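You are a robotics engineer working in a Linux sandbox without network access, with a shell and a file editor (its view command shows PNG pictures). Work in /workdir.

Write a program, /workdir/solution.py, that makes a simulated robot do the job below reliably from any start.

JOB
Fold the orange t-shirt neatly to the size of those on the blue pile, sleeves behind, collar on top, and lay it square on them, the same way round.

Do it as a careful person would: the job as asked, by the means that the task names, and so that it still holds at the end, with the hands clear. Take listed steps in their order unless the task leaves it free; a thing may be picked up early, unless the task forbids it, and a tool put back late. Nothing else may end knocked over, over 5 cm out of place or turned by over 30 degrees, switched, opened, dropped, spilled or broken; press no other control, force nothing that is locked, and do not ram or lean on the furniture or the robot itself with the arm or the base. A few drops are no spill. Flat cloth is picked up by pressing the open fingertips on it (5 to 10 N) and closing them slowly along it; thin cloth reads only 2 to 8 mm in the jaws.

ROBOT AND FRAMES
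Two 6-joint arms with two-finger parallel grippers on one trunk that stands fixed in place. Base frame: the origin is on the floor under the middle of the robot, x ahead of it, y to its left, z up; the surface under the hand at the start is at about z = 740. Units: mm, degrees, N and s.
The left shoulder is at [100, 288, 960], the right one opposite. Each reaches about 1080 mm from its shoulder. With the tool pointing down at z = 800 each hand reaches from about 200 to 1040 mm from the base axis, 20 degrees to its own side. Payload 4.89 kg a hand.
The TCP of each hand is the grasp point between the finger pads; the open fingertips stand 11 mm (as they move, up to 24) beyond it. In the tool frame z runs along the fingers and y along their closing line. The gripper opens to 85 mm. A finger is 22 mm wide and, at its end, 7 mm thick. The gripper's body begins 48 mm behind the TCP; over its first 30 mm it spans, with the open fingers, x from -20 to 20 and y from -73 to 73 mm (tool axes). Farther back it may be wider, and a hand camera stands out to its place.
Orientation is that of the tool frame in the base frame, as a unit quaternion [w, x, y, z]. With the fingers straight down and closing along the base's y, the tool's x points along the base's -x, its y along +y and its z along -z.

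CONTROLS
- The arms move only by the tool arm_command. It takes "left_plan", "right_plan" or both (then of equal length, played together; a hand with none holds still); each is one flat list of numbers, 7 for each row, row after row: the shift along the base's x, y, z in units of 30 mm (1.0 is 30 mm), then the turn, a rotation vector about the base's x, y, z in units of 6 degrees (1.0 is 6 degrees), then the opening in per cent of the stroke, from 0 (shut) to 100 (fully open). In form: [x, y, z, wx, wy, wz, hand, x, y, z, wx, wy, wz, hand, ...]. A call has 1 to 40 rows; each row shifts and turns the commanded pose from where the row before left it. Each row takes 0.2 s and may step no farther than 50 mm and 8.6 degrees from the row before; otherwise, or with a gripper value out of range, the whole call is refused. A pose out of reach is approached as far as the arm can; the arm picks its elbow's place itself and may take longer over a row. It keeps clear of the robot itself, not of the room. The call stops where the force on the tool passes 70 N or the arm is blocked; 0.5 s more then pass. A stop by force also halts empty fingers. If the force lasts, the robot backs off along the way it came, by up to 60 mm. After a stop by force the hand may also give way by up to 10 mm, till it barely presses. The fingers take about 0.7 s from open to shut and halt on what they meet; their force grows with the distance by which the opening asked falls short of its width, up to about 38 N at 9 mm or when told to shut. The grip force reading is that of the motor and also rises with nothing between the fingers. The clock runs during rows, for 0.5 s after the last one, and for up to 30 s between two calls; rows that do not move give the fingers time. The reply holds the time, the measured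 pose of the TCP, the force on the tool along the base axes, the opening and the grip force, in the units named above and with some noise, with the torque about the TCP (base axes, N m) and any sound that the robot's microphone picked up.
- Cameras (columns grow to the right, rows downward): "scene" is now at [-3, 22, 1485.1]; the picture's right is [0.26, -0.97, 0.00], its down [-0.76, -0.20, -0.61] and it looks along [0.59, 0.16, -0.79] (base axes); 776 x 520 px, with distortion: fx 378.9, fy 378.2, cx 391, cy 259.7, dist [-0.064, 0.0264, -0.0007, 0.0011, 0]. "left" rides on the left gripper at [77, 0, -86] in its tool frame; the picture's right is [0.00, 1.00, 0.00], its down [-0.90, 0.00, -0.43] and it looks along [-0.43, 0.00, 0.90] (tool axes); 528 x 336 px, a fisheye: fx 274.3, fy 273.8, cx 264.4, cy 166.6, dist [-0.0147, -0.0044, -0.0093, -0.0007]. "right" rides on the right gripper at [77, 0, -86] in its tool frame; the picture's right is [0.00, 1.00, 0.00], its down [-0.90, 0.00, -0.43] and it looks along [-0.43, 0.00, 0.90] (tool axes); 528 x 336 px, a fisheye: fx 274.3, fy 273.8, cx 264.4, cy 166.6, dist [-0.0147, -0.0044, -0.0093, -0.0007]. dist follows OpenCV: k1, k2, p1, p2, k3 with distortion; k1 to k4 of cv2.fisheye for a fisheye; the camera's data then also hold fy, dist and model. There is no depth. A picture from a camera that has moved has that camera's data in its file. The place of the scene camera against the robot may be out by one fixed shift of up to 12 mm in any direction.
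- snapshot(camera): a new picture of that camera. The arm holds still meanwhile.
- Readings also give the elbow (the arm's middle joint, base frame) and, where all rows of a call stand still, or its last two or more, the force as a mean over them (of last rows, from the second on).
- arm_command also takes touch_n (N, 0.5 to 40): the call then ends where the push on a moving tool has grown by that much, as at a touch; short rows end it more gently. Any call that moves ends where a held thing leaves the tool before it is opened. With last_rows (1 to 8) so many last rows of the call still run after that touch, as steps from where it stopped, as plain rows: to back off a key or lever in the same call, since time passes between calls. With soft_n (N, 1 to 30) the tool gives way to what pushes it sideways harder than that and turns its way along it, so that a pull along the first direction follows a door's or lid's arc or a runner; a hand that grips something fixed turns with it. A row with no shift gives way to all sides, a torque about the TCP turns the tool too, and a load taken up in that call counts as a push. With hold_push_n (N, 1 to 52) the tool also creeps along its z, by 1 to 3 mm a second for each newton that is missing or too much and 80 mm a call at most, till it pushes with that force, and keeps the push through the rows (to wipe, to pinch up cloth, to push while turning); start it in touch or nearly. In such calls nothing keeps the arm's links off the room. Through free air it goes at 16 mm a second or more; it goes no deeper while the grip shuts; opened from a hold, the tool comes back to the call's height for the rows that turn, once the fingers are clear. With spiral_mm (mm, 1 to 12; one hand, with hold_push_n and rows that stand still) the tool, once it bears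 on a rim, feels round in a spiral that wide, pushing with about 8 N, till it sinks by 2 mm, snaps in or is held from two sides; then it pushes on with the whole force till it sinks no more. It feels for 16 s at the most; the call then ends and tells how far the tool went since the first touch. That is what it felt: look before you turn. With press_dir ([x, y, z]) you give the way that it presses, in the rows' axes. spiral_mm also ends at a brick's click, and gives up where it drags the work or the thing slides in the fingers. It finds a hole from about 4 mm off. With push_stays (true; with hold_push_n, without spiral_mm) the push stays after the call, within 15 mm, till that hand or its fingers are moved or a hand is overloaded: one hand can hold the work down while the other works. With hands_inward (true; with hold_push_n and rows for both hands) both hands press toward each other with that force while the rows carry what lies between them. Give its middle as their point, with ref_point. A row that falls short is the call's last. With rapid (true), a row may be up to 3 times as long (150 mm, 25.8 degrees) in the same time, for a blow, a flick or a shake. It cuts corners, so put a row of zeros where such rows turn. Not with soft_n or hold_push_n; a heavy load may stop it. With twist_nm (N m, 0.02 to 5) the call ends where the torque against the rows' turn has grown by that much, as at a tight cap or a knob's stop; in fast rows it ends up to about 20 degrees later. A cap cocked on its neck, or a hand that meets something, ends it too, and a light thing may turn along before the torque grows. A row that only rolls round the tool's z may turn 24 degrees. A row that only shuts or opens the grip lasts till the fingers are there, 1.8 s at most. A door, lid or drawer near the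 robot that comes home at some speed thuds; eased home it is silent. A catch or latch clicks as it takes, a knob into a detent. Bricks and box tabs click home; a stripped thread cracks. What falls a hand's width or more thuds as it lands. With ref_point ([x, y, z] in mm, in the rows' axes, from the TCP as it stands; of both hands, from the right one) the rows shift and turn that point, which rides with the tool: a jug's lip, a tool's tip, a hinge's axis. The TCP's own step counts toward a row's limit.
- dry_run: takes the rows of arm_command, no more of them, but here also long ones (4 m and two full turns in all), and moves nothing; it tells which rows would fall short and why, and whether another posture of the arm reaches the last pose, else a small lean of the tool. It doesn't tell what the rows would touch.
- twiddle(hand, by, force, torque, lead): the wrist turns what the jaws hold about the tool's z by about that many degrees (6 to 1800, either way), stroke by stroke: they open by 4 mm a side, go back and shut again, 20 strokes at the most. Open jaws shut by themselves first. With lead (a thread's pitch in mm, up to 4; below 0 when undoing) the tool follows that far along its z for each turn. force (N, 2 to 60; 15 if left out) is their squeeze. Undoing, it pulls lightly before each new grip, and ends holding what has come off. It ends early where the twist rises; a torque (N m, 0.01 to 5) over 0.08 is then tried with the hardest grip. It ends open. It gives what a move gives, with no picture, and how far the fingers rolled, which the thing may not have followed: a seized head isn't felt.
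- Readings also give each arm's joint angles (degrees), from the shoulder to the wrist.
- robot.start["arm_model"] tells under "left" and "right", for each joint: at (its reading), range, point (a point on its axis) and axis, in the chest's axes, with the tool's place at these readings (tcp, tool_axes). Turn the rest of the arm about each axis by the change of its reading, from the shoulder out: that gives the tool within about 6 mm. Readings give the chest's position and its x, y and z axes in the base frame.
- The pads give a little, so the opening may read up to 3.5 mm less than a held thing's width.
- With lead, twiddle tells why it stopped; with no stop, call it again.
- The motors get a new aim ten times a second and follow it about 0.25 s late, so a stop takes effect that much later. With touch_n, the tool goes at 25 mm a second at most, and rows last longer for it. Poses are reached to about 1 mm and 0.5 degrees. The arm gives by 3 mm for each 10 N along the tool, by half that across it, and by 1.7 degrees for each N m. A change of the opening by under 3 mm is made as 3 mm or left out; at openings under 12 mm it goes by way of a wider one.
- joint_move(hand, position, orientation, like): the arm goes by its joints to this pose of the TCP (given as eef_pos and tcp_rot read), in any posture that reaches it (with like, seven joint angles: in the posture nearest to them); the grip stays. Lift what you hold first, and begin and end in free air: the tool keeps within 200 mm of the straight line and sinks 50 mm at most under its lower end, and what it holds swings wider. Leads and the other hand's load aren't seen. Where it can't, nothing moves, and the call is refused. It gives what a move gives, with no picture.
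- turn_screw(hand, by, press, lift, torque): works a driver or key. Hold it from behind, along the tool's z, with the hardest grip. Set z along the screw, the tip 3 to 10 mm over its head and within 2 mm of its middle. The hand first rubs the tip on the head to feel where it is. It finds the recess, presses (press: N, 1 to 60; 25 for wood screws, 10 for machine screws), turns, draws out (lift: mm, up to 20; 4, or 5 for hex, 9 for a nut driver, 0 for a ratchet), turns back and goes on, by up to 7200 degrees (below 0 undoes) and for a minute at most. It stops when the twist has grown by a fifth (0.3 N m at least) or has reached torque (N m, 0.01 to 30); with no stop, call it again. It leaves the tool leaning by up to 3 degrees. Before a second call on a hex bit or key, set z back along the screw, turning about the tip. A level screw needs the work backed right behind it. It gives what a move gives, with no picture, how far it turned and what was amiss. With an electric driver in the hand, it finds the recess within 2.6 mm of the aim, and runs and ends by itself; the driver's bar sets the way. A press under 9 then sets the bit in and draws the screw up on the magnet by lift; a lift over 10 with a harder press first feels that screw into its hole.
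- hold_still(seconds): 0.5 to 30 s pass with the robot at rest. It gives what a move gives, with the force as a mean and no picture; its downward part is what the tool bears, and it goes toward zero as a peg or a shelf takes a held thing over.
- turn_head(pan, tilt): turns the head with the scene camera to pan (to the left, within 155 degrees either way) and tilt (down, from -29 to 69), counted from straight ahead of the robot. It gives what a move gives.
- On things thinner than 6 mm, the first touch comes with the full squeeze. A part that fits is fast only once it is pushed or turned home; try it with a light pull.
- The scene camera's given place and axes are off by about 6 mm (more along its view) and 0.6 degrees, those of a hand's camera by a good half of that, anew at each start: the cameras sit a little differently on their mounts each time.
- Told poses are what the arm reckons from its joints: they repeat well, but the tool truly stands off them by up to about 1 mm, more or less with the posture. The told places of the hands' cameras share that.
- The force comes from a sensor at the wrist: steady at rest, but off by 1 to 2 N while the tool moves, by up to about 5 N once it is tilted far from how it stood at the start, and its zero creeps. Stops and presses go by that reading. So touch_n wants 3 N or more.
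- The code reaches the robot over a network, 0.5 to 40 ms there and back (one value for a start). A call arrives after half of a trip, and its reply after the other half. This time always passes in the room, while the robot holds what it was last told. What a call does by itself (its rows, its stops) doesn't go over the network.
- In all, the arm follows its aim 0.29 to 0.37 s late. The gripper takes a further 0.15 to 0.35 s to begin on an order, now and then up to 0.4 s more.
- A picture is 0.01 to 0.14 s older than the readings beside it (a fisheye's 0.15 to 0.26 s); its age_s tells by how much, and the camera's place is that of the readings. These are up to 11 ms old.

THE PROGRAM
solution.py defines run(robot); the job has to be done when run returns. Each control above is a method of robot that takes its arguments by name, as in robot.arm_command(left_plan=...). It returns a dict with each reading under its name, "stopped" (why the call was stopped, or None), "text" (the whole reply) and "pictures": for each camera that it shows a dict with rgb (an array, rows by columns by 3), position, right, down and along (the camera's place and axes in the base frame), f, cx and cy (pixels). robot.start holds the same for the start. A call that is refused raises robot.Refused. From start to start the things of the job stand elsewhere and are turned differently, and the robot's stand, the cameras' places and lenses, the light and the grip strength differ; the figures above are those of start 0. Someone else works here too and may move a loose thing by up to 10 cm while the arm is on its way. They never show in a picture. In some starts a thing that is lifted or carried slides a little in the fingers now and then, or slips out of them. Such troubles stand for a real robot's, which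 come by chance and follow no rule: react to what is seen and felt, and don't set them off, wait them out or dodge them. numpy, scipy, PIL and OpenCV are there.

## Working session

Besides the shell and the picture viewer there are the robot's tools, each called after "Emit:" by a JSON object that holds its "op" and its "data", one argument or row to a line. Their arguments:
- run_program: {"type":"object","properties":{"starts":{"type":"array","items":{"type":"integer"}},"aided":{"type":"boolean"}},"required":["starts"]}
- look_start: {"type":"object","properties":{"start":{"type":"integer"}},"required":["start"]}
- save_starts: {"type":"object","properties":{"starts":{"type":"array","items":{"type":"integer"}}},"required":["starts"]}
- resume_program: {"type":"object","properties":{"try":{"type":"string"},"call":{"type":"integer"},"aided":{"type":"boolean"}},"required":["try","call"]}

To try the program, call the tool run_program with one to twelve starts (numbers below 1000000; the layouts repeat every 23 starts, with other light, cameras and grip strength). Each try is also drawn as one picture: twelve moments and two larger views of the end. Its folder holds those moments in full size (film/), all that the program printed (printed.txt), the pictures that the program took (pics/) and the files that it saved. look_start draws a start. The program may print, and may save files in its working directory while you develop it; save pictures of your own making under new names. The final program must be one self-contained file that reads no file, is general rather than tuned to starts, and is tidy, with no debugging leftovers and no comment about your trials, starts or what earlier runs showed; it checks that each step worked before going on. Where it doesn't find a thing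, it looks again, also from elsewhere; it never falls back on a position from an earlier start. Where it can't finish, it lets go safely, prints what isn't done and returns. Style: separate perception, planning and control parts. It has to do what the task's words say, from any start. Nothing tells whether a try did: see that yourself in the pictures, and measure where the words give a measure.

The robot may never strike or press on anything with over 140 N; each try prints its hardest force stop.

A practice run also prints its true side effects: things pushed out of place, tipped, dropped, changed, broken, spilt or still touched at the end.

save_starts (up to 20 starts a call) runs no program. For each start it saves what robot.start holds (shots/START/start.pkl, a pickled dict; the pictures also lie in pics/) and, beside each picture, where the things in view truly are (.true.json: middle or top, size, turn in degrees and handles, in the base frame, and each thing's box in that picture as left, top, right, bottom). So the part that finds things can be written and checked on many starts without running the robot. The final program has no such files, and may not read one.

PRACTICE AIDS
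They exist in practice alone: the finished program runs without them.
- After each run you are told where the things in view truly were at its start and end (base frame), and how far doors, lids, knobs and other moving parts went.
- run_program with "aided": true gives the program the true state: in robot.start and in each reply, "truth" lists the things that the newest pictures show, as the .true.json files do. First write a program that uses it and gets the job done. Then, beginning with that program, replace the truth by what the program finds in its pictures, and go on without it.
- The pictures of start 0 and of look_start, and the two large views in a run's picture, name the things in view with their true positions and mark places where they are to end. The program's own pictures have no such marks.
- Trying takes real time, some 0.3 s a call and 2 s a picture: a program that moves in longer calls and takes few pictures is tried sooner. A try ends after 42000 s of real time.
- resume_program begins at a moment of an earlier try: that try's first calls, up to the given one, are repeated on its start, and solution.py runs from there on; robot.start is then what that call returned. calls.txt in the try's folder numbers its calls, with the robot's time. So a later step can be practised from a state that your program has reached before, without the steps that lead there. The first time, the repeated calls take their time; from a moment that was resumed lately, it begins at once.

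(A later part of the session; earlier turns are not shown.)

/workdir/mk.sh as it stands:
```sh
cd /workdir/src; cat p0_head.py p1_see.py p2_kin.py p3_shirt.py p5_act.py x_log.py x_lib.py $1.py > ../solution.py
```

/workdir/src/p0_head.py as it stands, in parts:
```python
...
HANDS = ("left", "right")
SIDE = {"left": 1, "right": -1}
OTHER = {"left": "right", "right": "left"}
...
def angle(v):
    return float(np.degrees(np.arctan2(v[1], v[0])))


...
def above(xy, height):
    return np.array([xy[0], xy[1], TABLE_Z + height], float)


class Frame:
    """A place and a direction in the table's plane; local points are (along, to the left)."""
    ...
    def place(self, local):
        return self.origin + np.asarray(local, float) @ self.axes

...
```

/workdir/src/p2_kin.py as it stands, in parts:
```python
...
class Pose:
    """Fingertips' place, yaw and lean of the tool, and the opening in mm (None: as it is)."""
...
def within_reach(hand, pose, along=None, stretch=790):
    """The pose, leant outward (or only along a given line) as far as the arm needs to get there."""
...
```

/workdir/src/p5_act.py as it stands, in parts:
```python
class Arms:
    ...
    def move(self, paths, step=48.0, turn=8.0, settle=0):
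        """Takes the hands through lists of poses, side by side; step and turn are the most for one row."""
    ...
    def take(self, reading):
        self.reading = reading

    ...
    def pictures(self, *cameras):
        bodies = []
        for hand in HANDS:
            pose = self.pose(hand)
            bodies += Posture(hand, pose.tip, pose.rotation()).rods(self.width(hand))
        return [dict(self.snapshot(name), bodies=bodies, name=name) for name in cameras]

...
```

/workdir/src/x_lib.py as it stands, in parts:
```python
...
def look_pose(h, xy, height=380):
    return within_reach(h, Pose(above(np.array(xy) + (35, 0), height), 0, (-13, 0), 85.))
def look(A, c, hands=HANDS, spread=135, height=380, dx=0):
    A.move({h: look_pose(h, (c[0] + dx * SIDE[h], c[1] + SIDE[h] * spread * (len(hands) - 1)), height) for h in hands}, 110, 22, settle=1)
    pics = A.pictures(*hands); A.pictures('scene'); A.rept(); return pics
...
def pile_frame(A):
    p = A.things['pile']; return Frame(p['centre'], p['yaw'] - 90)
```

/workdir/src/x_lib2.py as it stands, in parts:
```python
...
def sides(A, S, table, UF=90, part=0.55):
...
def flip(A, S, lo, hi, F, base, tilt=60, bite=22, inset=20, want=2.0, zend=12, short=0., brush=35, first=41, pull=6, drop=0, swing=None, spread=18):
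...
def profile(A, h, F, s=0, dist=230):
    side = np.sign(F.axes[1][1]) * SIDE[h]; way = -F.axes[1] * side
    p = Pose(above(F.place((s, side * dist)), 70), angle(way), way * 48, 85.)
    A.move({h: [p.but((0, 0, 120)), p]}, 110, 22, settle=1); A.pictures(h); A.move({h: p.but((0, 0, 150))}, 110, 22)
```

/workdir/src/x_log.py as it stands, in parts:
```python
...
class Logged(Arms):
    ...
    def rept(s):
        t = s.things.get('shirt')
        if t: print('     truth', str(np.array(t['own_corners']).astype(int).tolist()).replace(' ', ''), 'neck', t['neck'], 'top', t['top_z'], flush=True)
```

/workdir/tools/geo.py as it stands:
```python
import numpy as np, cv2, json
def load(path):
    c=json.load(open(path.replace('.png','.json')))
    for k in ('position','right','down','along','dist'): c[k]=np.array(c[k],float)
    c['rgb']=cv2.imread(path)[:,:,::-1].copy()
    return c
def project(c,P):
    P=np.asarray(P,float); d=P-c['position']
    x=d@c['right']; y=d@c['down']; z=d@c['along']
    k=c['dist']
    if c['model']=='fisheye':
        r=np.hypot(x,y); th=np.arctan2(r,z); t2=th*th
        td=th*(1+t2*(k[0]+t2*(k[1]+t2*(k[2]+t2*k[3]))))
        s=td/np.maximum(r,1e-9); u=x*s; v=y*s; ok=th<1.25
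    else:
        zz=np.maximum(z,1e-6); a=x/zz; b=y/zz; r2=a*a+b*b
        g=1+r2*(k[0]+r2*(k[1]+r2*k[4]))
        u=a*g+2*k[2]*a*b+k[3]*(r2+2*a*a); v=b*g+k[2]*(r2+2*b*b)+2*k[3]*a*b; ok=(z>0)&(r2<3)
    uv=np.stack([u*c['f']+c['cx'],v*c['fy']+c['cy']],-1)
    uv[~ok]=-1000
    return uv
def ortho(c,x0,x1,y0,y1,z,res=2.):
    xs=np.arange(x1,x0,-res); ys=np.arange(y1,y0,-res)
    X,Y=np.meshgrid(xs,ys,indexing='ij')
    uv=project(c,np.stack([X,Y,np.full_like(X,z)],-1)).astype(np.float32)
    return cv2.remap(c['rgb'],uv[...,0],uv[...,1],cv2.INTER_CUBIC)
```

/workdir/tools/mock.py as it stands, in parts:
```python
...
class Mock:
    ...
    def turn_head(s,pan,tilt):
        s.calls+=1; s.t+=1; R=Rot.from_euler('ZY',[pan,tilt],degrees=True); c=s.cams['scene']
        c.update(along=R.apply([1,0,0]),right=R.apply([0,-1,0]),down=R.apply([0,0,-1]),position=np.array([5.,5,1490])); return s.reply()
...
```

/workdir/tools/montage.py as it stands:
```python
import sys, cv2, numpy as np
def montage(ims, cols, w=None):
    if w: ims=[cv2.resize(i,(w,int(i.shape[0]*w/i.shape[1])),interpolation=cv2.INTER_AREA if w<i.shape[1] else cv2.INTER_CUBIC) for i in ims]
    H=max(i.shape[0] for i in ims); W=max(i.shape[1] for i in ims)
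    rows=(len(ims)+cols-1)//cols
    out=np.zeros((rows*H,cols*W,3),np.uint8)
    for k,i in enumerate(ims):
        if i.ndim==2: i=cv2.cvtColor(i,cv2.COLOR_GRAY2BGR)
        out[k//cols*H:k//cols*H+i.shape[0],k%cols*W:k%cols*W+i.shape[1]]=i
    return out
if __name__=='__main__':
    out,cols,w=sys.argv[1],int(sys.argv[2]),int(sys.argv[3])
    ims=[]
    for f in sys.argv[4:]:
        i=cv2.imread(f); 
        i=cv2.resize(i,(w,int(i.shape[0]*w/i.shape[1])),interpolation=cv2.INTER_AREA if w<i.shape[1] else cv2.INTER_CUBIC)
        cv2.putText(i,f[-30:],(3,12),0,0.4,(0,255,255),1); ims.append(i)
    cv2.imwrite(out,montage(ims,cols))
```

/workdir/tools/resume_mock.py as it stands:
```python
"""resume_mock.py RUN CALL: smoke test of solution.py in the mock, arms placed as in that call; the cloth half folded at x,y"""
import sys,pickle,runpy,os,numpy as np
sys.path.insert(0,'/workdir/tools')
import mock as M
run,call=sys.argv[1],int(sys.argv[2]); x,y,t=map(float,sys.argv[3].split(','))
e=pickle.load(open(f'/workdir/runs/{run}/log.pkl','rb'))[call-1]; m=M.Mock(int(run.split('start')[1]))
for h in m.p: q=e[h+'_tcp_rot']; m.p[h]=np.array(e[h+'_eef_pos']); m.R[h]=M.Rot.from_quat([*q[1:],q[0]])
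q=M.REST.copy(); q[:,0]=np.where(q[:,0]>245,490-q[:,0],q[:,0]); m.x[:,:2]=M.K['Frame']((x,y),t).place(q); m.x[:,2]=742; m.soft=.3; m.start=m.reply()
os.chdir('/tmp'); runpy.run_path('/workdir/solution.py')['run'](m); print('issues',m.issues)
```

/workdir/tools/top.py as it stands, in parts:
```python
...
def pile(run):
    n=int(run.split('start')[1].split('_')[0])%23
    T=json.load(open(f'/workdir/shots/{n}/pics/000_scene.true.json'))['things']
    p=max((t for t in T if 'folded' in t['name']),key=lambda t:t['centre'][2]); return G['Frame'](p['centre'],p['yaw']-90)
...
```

View /workdir/view/b.png

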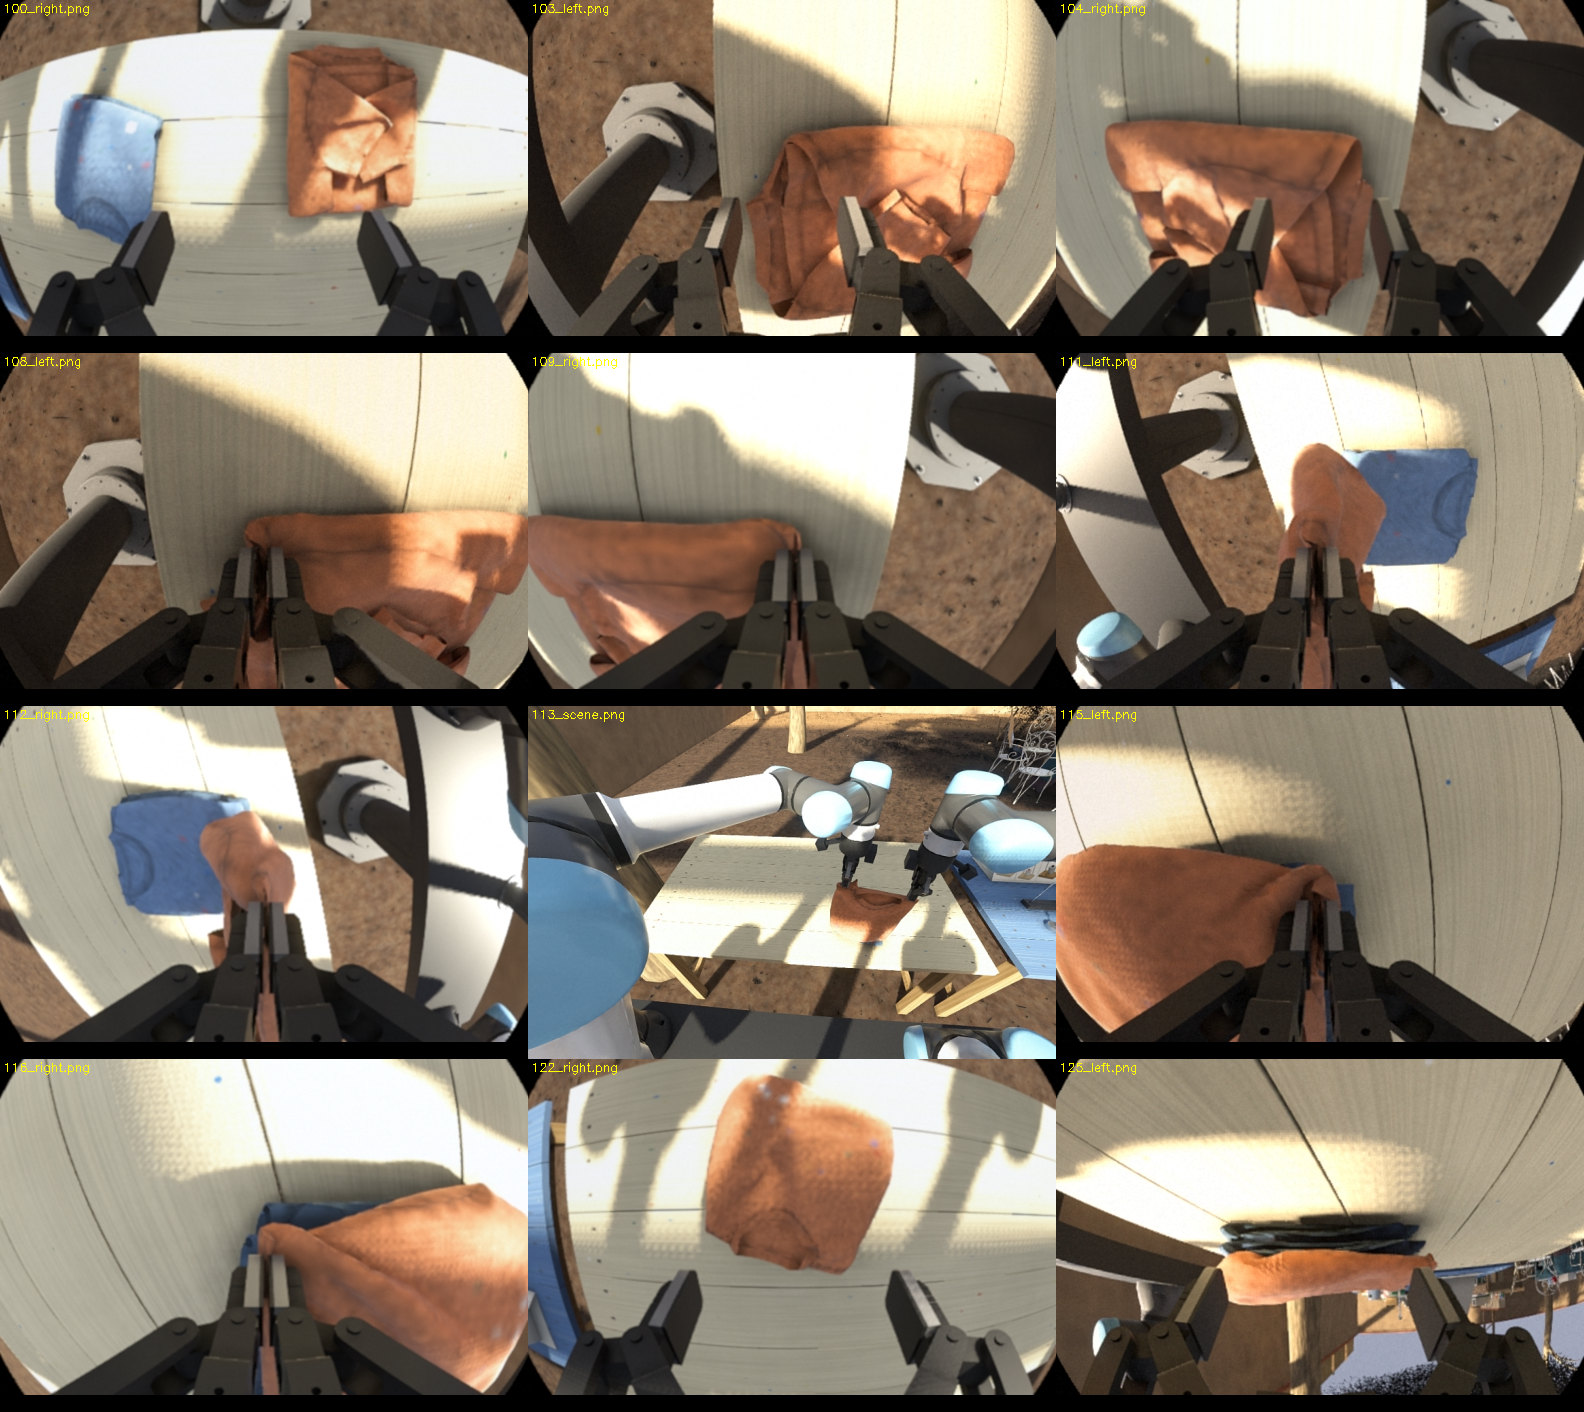

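```bash
cd /workdir; python - <<'E'
s=open('src/x_lib2.py').read()
open('src/r5.py','w').write(s+'''
def slide(A, h, centre, way, by, lean):
    yaw = (angle(way) + 90) % 180 - 90
    def at(s, z): return within_reach(h, Pose(above(centre + way * (s - 122 - 10), z - 12), yaw, way * lean, 85.))
    A.move({h: [at(-30, 160)]}, 110, 22); A.move({h: [at(-30, 40), at(-25, 6 + lean / 6)]}); A.pictures(h)
    A.move({h: [at(by, 6 + lean / 6)]}, 18); A.pictures(h); print('   pile', A.things['pile']['centre'], A.things['pile']['yaw'])
    A.move({h: [at(by - 25, 12), at(by - 40, 160)]}, 60)
def run(robot):
    A = Logged(robot); table = (355, 1150, -690, 690); pile = Frame((562, -233), -195)
    S, lo, hi = sides(A, Frame((365, 155), 2), table)
    slide(A, 'right', pile.origin, pile.axes[0], 40, 0)
    look(A, pile.place((40, 0)), ['right'], height=300); pile = pile_frame(A); print('pile', pile.origin, pile.turn)
    flip(A, S, lo, hi, pile, 41, tilt=0, short=-14, pull=20, brush=30, zend=10)
    A.move(dict(left=Pose((600, 250, 1000), 0)), 110, 22)
    look(A, pile.origin, ['right'], height=300); profile(A, 'left', pile, 0)
    slide(A, 'right', pile.origin, -pile.axes[0], 170, 22)
    look(A, pile.place((-170, 0)), ['right'], height=300)
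''')
E
sh mk.sh r5; python tools/resume_mock.py 007_start5 65 365,155,2 2>&1 | cut -c1-200 | grep -v -e refine -e press\ { | tail -36
```

```text
   !!! 34 miss right
#34 pinch t26.9 W1  | [594,303,744] F[0.0,0.0,0.0] w0.0 | [604,24,744] F[0.0,0.0,0.0] w0.0
#37 pinch t27.6 W1  | [594,303,804] F[0.0,0.0,0.0] w30.0 | [604,24,804] F[0.0,0.0,0.0] w30.0
#38 pinch t28.5 W1  | [590,303,825] F[0.0,0.0,0.0] w44.0 | [600,24,825] F[0.0,0.0,0.0] w44.0
#41 pinch t29.6 W1  | [590,303,745] F[0.0,0.0,0.0] w44.0 | [600,24,745] F[0.0,0.0,0.0] w44.0
   !!! 42 miss left
   !!! 42 miss right
#42 pinch t31.7 W1  | [590,303,743] F[0.0,0.0,1.8] w0.0 | [600,24,743] F[0.0,0.0,1.8] w0.0
#45 pinch t32.4 W1  | [590,303,803] F[0.0,0.0,0.0] w30.0 | [600,24,803] F[0.0,0.0,0.0] w30.0
#46 pinch t33.3 W1  | [586,303,825] F[0.0,0.0,0.0] w52.0 | [596,24,825] F[0.0,0.0,0.0] w52.0
#49 pinch t34.4 W2  | [586,303,744] F[0.0,0.0,0.0] w52.0 | [596,24,744] F[0.0,0.0,0.0] w52.0
   !!! 50 miss left
   !!! 50 miss right
#50 pinch t36.5 W2  | [586,303,742] F[0.0,0.0,4.2] w0.0 | [596,24,742] F[0.0,0.0,4.2] w0.0
STOP missed
#53 flip t40.2 W2  | [744,-128,1041] F[0.0,0.0,0.0] w0.0 | [667,-415,1041] F[0.0,0.0,0.0] w0.0
   held 296.6723703563021
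     truth [[400,-13,742],[388,325,742],[513,212,742],[507,148,742]] neck [363.0, 156.0, 742.0] top 742.0
#57 flip t43.1 W2  | [500,-63,791] F[0.0,0.0,0.0] w0.0 | [423,-349,791] F[0.0,0.0,0.0] w0.0
     truth [[400,-13,742],[388,325,742],[513,212,742],[507,148,742]] neck [363.0, 156.0, 742.0] top 742.0
#61 release t45.3 W2  | [460,-52,901] F[0.0,0.0,0.0] w24.0 | [383,-338,901] F[0.0,0.0,0.0] w24.0
#62 run t46.8 W2  | [600,250,1000] F[0.0,0.0,0.0] w24.0 | [383,-338,901] F[0.0,0.0,0.0] w24.0
#63 look t48.5 W2  | [600,250,1000] F[0.0,0.0,0.0] w24.0 | [597,-233,1040] F[0.0,0.0,0.0] w85.0
     truth [[400,-13,742],[388,325,742],[513,212,742],[507,148,742]] neck [363.0, 156.0, 742.0] top 742.0
#66 profile t51.2 W2  | [621,-11,810] F[0.0,0.0,0.0] w85.0 | [597,-233,1040] F[0.0,0.0,0.0] w85.0
#68 profile t52.1 W2  | [622,-11,960] F[0.0,0.0,0.0] w85.0 | [597,-233,1040] F[0.0,0.0,0.0] w85.0
#69 slide t53.2 W2  | [622,-11,960] F[0.0,0.0,0.0] w85.0 | [406,-191,888] F[0.0,0.0,0.0] w85.0
#70 slide t54.5 W2  | [622,-11,960] F[0.0,0.0,0.0] w85.0 | [410,-192,738] F[0.0,0.0,15.9] w85.0
   !!! 72 press right [ 462. -206.  738.]
#72 slide t57.2 W2  | [622,-11,960] F[0.0,0.0,0.0] w85.0 | [599,-243,738] F[0.0,0.0,118.4] w85.0
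   pile [562.0, -233.0, 771.0] -105.0
   !!! 74 press right [ 575. -236.  740.]
#74 slide t58.5 W2  | [622,-11,960] F[0.0,0.0,0.0] w85.0 | [560,-233,888] F[0.0,0.0,0.0] w85.0
#75 look t59.8 W2  | [622,-11,960] F[0.0,0.0,0.0] w85.0 | [761,-277,1040] F[0.0,0.0,0.0] w85.0
     truth [[400,-13,742],[388,325,742],[513,212,742],[507,148,742]] neck [363.0, 156.0, 742.0] top 742.0
issues [(22, 'press right [ 714. -274.  734.]'), (24, 'press right [ 698. -269.  734.]'), (34, 'miss left'), (34, 'miss right'), (42, 'miss left'), (42, 'miss right'), (50, 'miss left'), (50, 'miss ri
```

Emit:
{"op": "resume_program", "data": {
  "try": "007_start5",
  "call": 65,
  "aided": true
}}

```text
start 5: the program ran to its end; ended at 135 s after 61 calls; force stops 0; side effects: tee pile was pushed out of place; picture: runs/012_start5/film.png
truly, at the start (base frame, mm): orange t-shirt middle [620.0, 49.0, 770.0], its own corners (two of the hem, then the upper outer ends) [[550.0, 91.0, 742.0], [601.0, 25.0, 745.0], [584.0, -30.0, 741.0], [591.0, 150.0, 741.0]], the middle of its top edge [708.0, -2.0, 749.0], 18% lying open; folded t-shirt middle [562.0, -233.0, 771.0], turned -105.0 degrees; folded t-shirt middle [558.0, -244.0, 750.0], turned -107.0 degrees
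truly, at the end (base frame, mm): orange t-shirt middle [670.0, -250.0, 794.0], its own corners (two of the hem, then the upper outer ends) [[769.0, -219.0, 783.0], [746.0, -319.0, 793.0], [675.0, -273.0, 782.0], [683.0, -222.0, 782.0]], the middle of its top edge [800.0, -279.0, 781.0], 29% lying open; folded t-shirt middle [676.0, -257.0, 771.0], turned -102.0 degrees; folded t-shirt middle [680.0, -274.0, 750.0], turned -103.0 degrees
-221.0, 771.0] -106.0
#26 slide t101.2 W194  | [516,300,1020] F[-0.3,0.0,-0.5] w85.1 | [689,-267,888] F[-0.3,0.3,-0.5] w85.1
#27 look t102.5 W197  | [516,300,1020] F[-0.2,0.4,-0.6] w85.1 | [559,-222,1040] F[-0.3,-0.6,-1.0] w85.1
     truth [[401,208,763],[431,84,758],[489,207,774],[485,139,753]] neck [376.0, 154.0, 742.0] top 780.0
pile [ 523. -221.] -196.0
#30 pinch t104.7 W201  | [622,255,825] F[-0.6,0.3,-0.1] w36.1 | [627,90,825] F[-0.3,-0.3,0.1] w36.1
     refine [626. 254.] [-5. -4.]
     refine [631.  89.] [ 0. -6.]
#33 pinch t106.2 W213  | [617,250,748] F[-0.3,0.1,2.3] w36.1 | [628,83,747] F[0.6,-0.2,2.0] w36.1
     press {'left': np.float64(2.4), 'right': np.float64(1.9)}
#34 pinch t107.8 W239  | [617,250,748] F[-0.8,-0.3,6.8] w4.0 | [627,83,748] F[-2.3,0.0,7.2] w4.8
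#37 flip t111.8 W380  | [697,-175,1049] F[-0.2,-1.2,0.5] w3.5 | [646,-353,1048] F[0.1,0.9,-0.5] w4.0
   held 185.01726998837967
     truth [[658,-201,833],[635,-315,852],[620,-259,891],[658,-260,907]] neck [666.0, -258.0, 800.0] top 1061.0
#41 flip t115.1 W530  | [444,-102,793] F[2.0,-2.1,4.4] w4.0 | [393,-280,793] F[1.8,0.4,2.9] w4.4
     truth [[618,-189,783],[588,-287,794],[521,-237,782],[532,-187,782]] neck [644.0, -250.0, 782.0] top 813.0
#45 release t118.2 W597  | [404,-90,901] F[0.2,0.5,-0.1] w24.0 | [352,-267,901] F[0.1,0.3,0.2] w24.4
#46 run t120.0 W600  | [600,250,1000] F[0.1,-0.2,0.1] w24.0 | [352,-268,901] F[-0.1,0.2,-0.3] w24.4
#47 look t121.9 W603  | [600,250,1000] F[0.0,-0.2,0.1] w24.0 | [558,-221,1039] F[-0.4,-0.2,-0.6] w84.7
     truth [[618,-189,783],[589,-287,793],[521,-237,782],[532,-187,782]] neck [645.0, -251.0, 781.0] top 816.0
#50 profile t124.9 W610  | [586,-1,810] F[-2.0,-1.0,0.9] w85.1 | [558,-221,1040] F[-0.2,-0.3,-0.4] w84.7
#52 profile t126.1 W613  | [587,0,960] F[-1.9,-0.7,0.2] w85.1 | [558,-221,1040] F[-0.3,0.1,-0.6] w84.7
#53 slide t127.4 W615  | [587,0,960] F[-2.2,-0.4,0.0] w85.1 | [367,-176,889] F[0.1,0.6,0.8] w84.7
#54 slide t129.0 W617  | [587,1,960] F[-1.9,-0.7,0.3] w85.1 | [372,-178,737] F[0.4,0.2,1.1] w84.7
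#56 slide t132.2 W657  | [587,1,960] F[-1.8,-1.3,0.4] w85.1 | [560,-231,739] F[-1.2,1.5,3.1] w85.1
   pile [676.0, -257.0, 771.0] -102.0
#58 slide t133.8 W665  | [587,0,960] F[-1.5,-1.0,0.6] w85.1 | [521,-220,886] F[0.0,0.1,0.3] w84.7
#59 look t135.3 W667  | [587,0,960] F[-2.0,-0.9,0.2] w85.1 | [722,-268,1040] F[-0.8,-0.2,-0.7] w84.7
     truth [[769,-219,783],[746,-319,793],[675,-273,782],[683,-222,782]] neck [800.0, -279.0, 781.0] top 816.0
```

```bash
cd /workdir; ls runs/012_start5/pics/*.png | xargs -n1 basename | tail -20 | tr '\n' ' '; sed -n 20,32p runs/012_start5/printed.txt | cut -c1-170; P=runs/012_start5/pics; L=($(ls $P/*.png | xargs -n1 basename | sed 's/.png//' | tail -7)); echo ${L[@]}; python tools/top.py view/a.png 2 012_start5:${L[0]}:60:523,-221,-196 012_start5:${L[5]}:60:676,-257,-192; python tools/montage.py view/b.png 3 528 $P/${L[2]}.png $P/${L[3]}.png $P/${L[4]}.png; python - <<'E'
import cv2,numpy as np
a=cv2.imread('view/a.png'); b=cv2.imread('view/b.png'); W=max(a.shape[1],b.shape[1]); pad=lambda i:cv2.copyMakeBorder(i,0,0,0,W-i.shape[1],0)
cv2.imwrite('view/a.png',np.vstack([pad(a),pad(b)]))
E
```

```text
106_right.png 110_right.png 111_scene.png 113_left.png 114_right.png 117_left.png 118_right.png 121_left.png 122_right.png 123_scene.png 125_left.png 126_right.png 127_scene.png 132_right.png 133_scene.png 135_left.png 140_right.png 142_right.png 145_right.png 146_scene.png #26 slide t101.2 W194  | [516,300,1020] F[-0.3,0.0,-0.5] w85.1 | [689,-267,888] F[-0.3,0.3,-0.5] w85.1
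#27 look t102.5 W197  | [516,300,1020] F[-0.2,0.4,-0.6] w85.1 | [559,-222,1040] F[-0.3,-0.6,-1.0] w85.1
     truth [[401,208,763],[431,84,758],[489,207,774],[485,139,753]] neck [376.0, 154.0, 742.0] top 780.0
pile [ 523. -221.] -196.0
#30 pinch t104.7 W201  | [622,255,825] F[-0.6,0.3,-0.1] w36.1 | [627,90,825] F[-0.3,-0.3,0.1] w36.1
     refine [626. 254.] [-5. -4.]
     refine [631.  89.] [ 0. -6.]
#33 pinch t106.2 W213  | [617,250,748] F[-0.3,0.1,2.3] w36.1 | [628,83,747] F[0.6,-0.2,2.0] w36.1
     press {'left': np.float64(2.4), 'right': np.float64(1.9)}
#34 pinch t107.8 W239  | [617,250,748] F[-0.8,-0.3,6.8] w4.0 | [627,83,748] F[-2.3,0.0,7.2] w4.8
#37 flip t111.8 W380  | [697,-175,1049] F[-0.2,-1.2,0.5] w3.5 | [646,-353,1048] F[0.1,0.9,-0.5] w4.0
   held 185.01726998837967
     truth [[658,-201,833],[635,-315,852],[620,-259,891],[658,-260,907]] neck [666.0, -258.0, 800.0] top 1061.0
132_right 133_scene 135_left 140_right 142_right 145_right 146_scene
```

View /workdir/view/a.png

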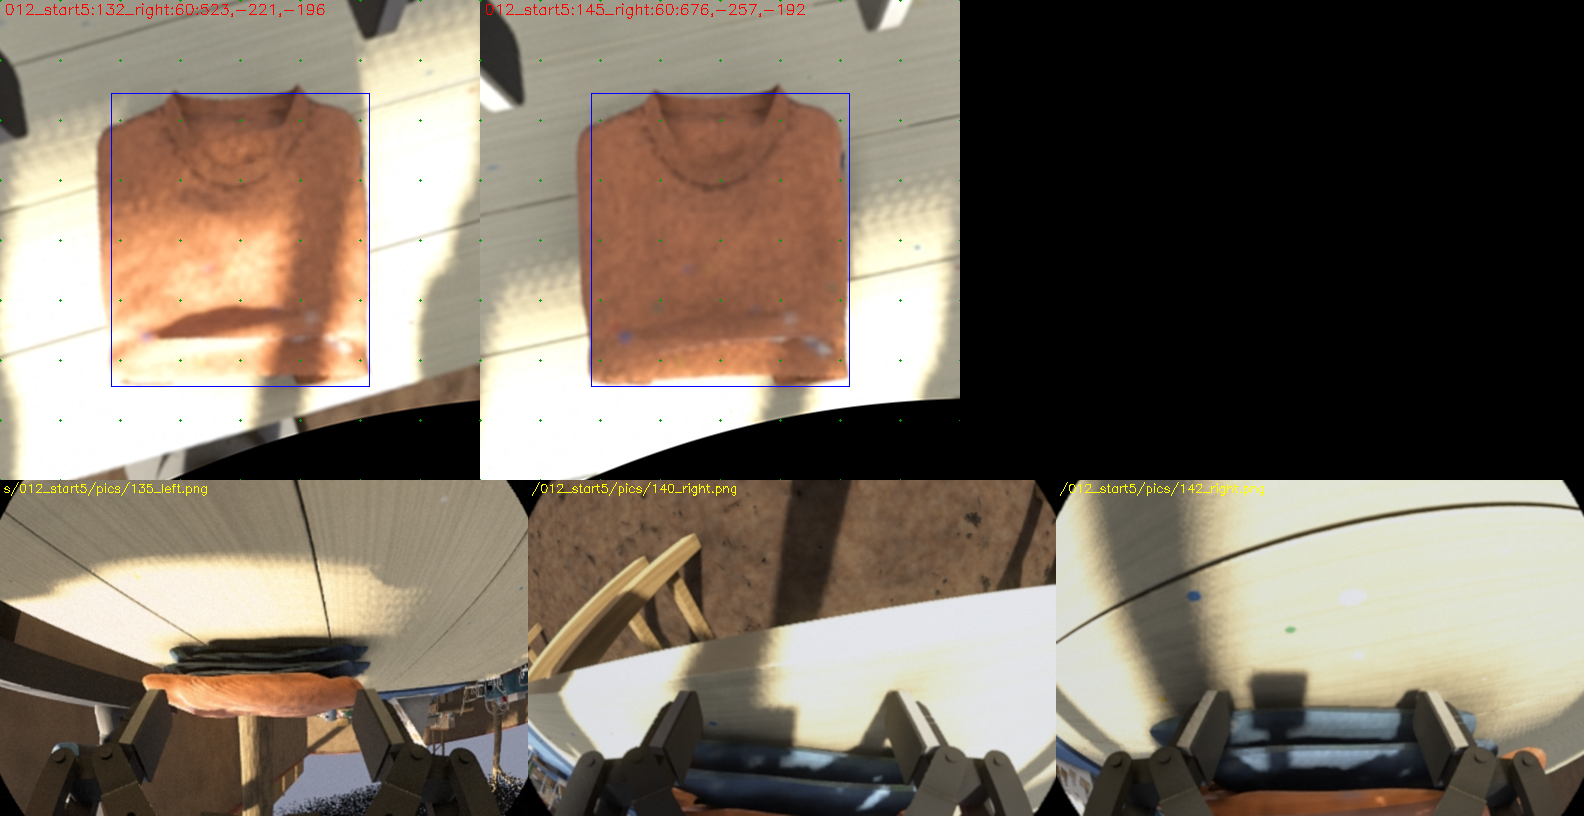

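```bash
cd /workdir; cat > src/s1.py <<'E'
def run(robot):
    A = Logged(robot); A.rept(); pile = pile_frame(A); c = np.array(A.things['shirt']['centre'][:2])
    A.take(robot.turn_head(pan=0, tilt=45))
    A.move({h: look_pose(h, (620, 330 * SIDE[h]), 420) for h in HANDS}, 110, 22, settle=1)
    A.pictures('left', 'right', 'scene')
    h = 'left' if c[1] > pile.origin[1] else 'right'
    A.move({h: look_pose(h, c + (0, 30 * SIDE[h]), 300), OTHER[h]: look_pose(OTHER[h], pile.origin - (0, 20 * SIDE[h]), 300)}, 110, 22, settle=1)
    A.pictures('left', 'right')
E
sh mk.sh s1; python tools/mock.py 0 2>&1 | tail -5 | cut -c1-200; cat tools/rec.py tools/geo.py | head -70
```

```text
     truth [[616,120,743],[573,235,744],[458,249,744],[532,54,744]] neck [471.0, 131.0, 744.0] top 745.0
#1 run t1.0 W0  | [540,424,1048] F[0.0,0.0,0.0] w85.0 | [559,-47,1009] F[0.0,0.0,0.0] w85.0
#2 run t2.5 W0  | [655,330,1160] F[0.0,0.0,0.0] w85.0 | [655,-330,1160] F[0.0,0.0,0.0] w85.0
#6 run t3.8 W0  | [567,184,1040] F[0.0,0.0,0.0] w85.0 | [538,-154,1040] F[0.0,0.0,0.0] w85.0
END 0 t4 awake0 pics5 along -225.0 -82.0 across -364.0 -156.0 neck [ -88. -252.] issues 0
"""pictures of a run with the robot's bodies attached"""
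import sys,glob,pickle,os,json,numpy as np,cv2
sys.path.insert(0,'/workdir/tools')
from geo import load
def lib(*names):
    G={}; exec(''.join(open(f'/workdir/src/{n}.py').read() for n in names),G); return G
def bodies(G,rd):
    out=[]
    for h in ('left','right'):
        q=rd[h+'_tcp_rot']; R=G['Rotation'].from_quat([*q[1:],q[0]])
        out+=G['Posture'](h,np.array(rd[h+'_eef_pos'])+23*R.apply([0,0,1]),R).rods(rd[h+'_gripper_width'])
    return out
def run_pics(G,run):
    log=pickle.load(open(f'/workdir/runs/{run}/log.pkl','rb')); files=sorted(f for f in glob.glob(f'/workdir/runs/{run}/pics/*.png') if '/000_' not in f)
    out={}; i=0; rd=None
    for e in log:
        if 'snap' in e:
            c=load(files[i]); c['bodies']=bodies(G,rd); c['truth']=e['truth']; c['rd']=rd; out[os.path.basename(files[i])[:-4]]=c; i+=1
        else: rd=e
    return out
def start_pics(G,n):
    s=pickle.load(open(f'/workdir/shots/{n}/start.pkl','rb')); b=bodies(G,s)
    for c in s['pictures'].values(): c['bodies']=b
    return s
def draw(v,shapes=(),pts=(),label='',layer=None):
    m=v.map
    im=np.dstack([128-100*np.abs(m)+200*np.clip(-m,0,1)*.3,128-100*np.abs(m)+100*np.clip(m,0,1),128-100*np.abs(m)+220*np.clip(m,0,1)]).astype(np.uint8)
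    if layer is not None: im=v.layers[layer][0][:,:,::-1].astype(np.uint8).copy()
    for p in shapes:
        for q in p: cv2.circle(im,tuple(((q-v.corner)/v.cell).round().astype(int)[::-1].tolist()),1,(0,255,0),-1)
    for q in pts: cv2.circle(im,tuple(((np.array(q[:2])-v.corner)/v.cell).round().astype(int)[::-1].tolist()),3,(255,255,255),-1)
    im=im[::-1,::-1].copy(); cv2.putText(im,label,(4,12),0,.42,(0,255,255)); return im
import numpy as np, cv2, json
def load(path):
    c=json.load(open(path.replace('.png','.json')))
    for k in ('position','right','down','along','dist'): c[k]=np.array(c[k],float)
    c['rgb']=cv2.imread(path)[:,:,::-1].copy()
    return c
def project(c,P):
    P=np.asarray(P,float); d=P-c['position']
    x=d@c['right']; y=d@c['down']; z=d@c['along']
    k=c['dist']
    if c['model']=='fisheye':
        r=np.hypot(x,y); th=np.arctan2(r,z); t2=th*th
        td=th*(1+t2*(k[0]+t2*(k[1]+t2*(k[2]+t2*k[3]))))
        s=td/np.maximum(r,1e-9); u=x*s; v=y*s; ok=th<1.25
    else:
        zz=np.maximum(z,1e-6); a=x/zz; b=y/zz; r2=a*a+b*b
        g=1+r2*(k[0]+r2*(k[1]+r2*k[4]))
        u=a*g+2*k[2]*a*b+k[3]*(r2+2*a*a); v=b*g+k[2]*(r2+2*b*b)+2*k[3]*a*b; ok=(z>0)&(r2<3)
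    uv=np.stack([u*c['f']+c['cx'],v*c['fy']+c['cy']],-1)
    uv[~ok]=-1000
    return uv
def ortho(c,x0,x1,y0,y1,z,res=2.):
    xs=np.arange(x1,x0,-res); ys=np.arange(y1,y0,-res)
    X,Y=np.meshgrid(xs,ys,indexing='ij')
    uv=project(c,np.stack([X,Y,np.full_like(X,z)],-1)).astype(np.float32)
    return cv2.remap(c['rgb'],uv[...,0],uv[...,1],cv2.INTER_CUBIC)
```

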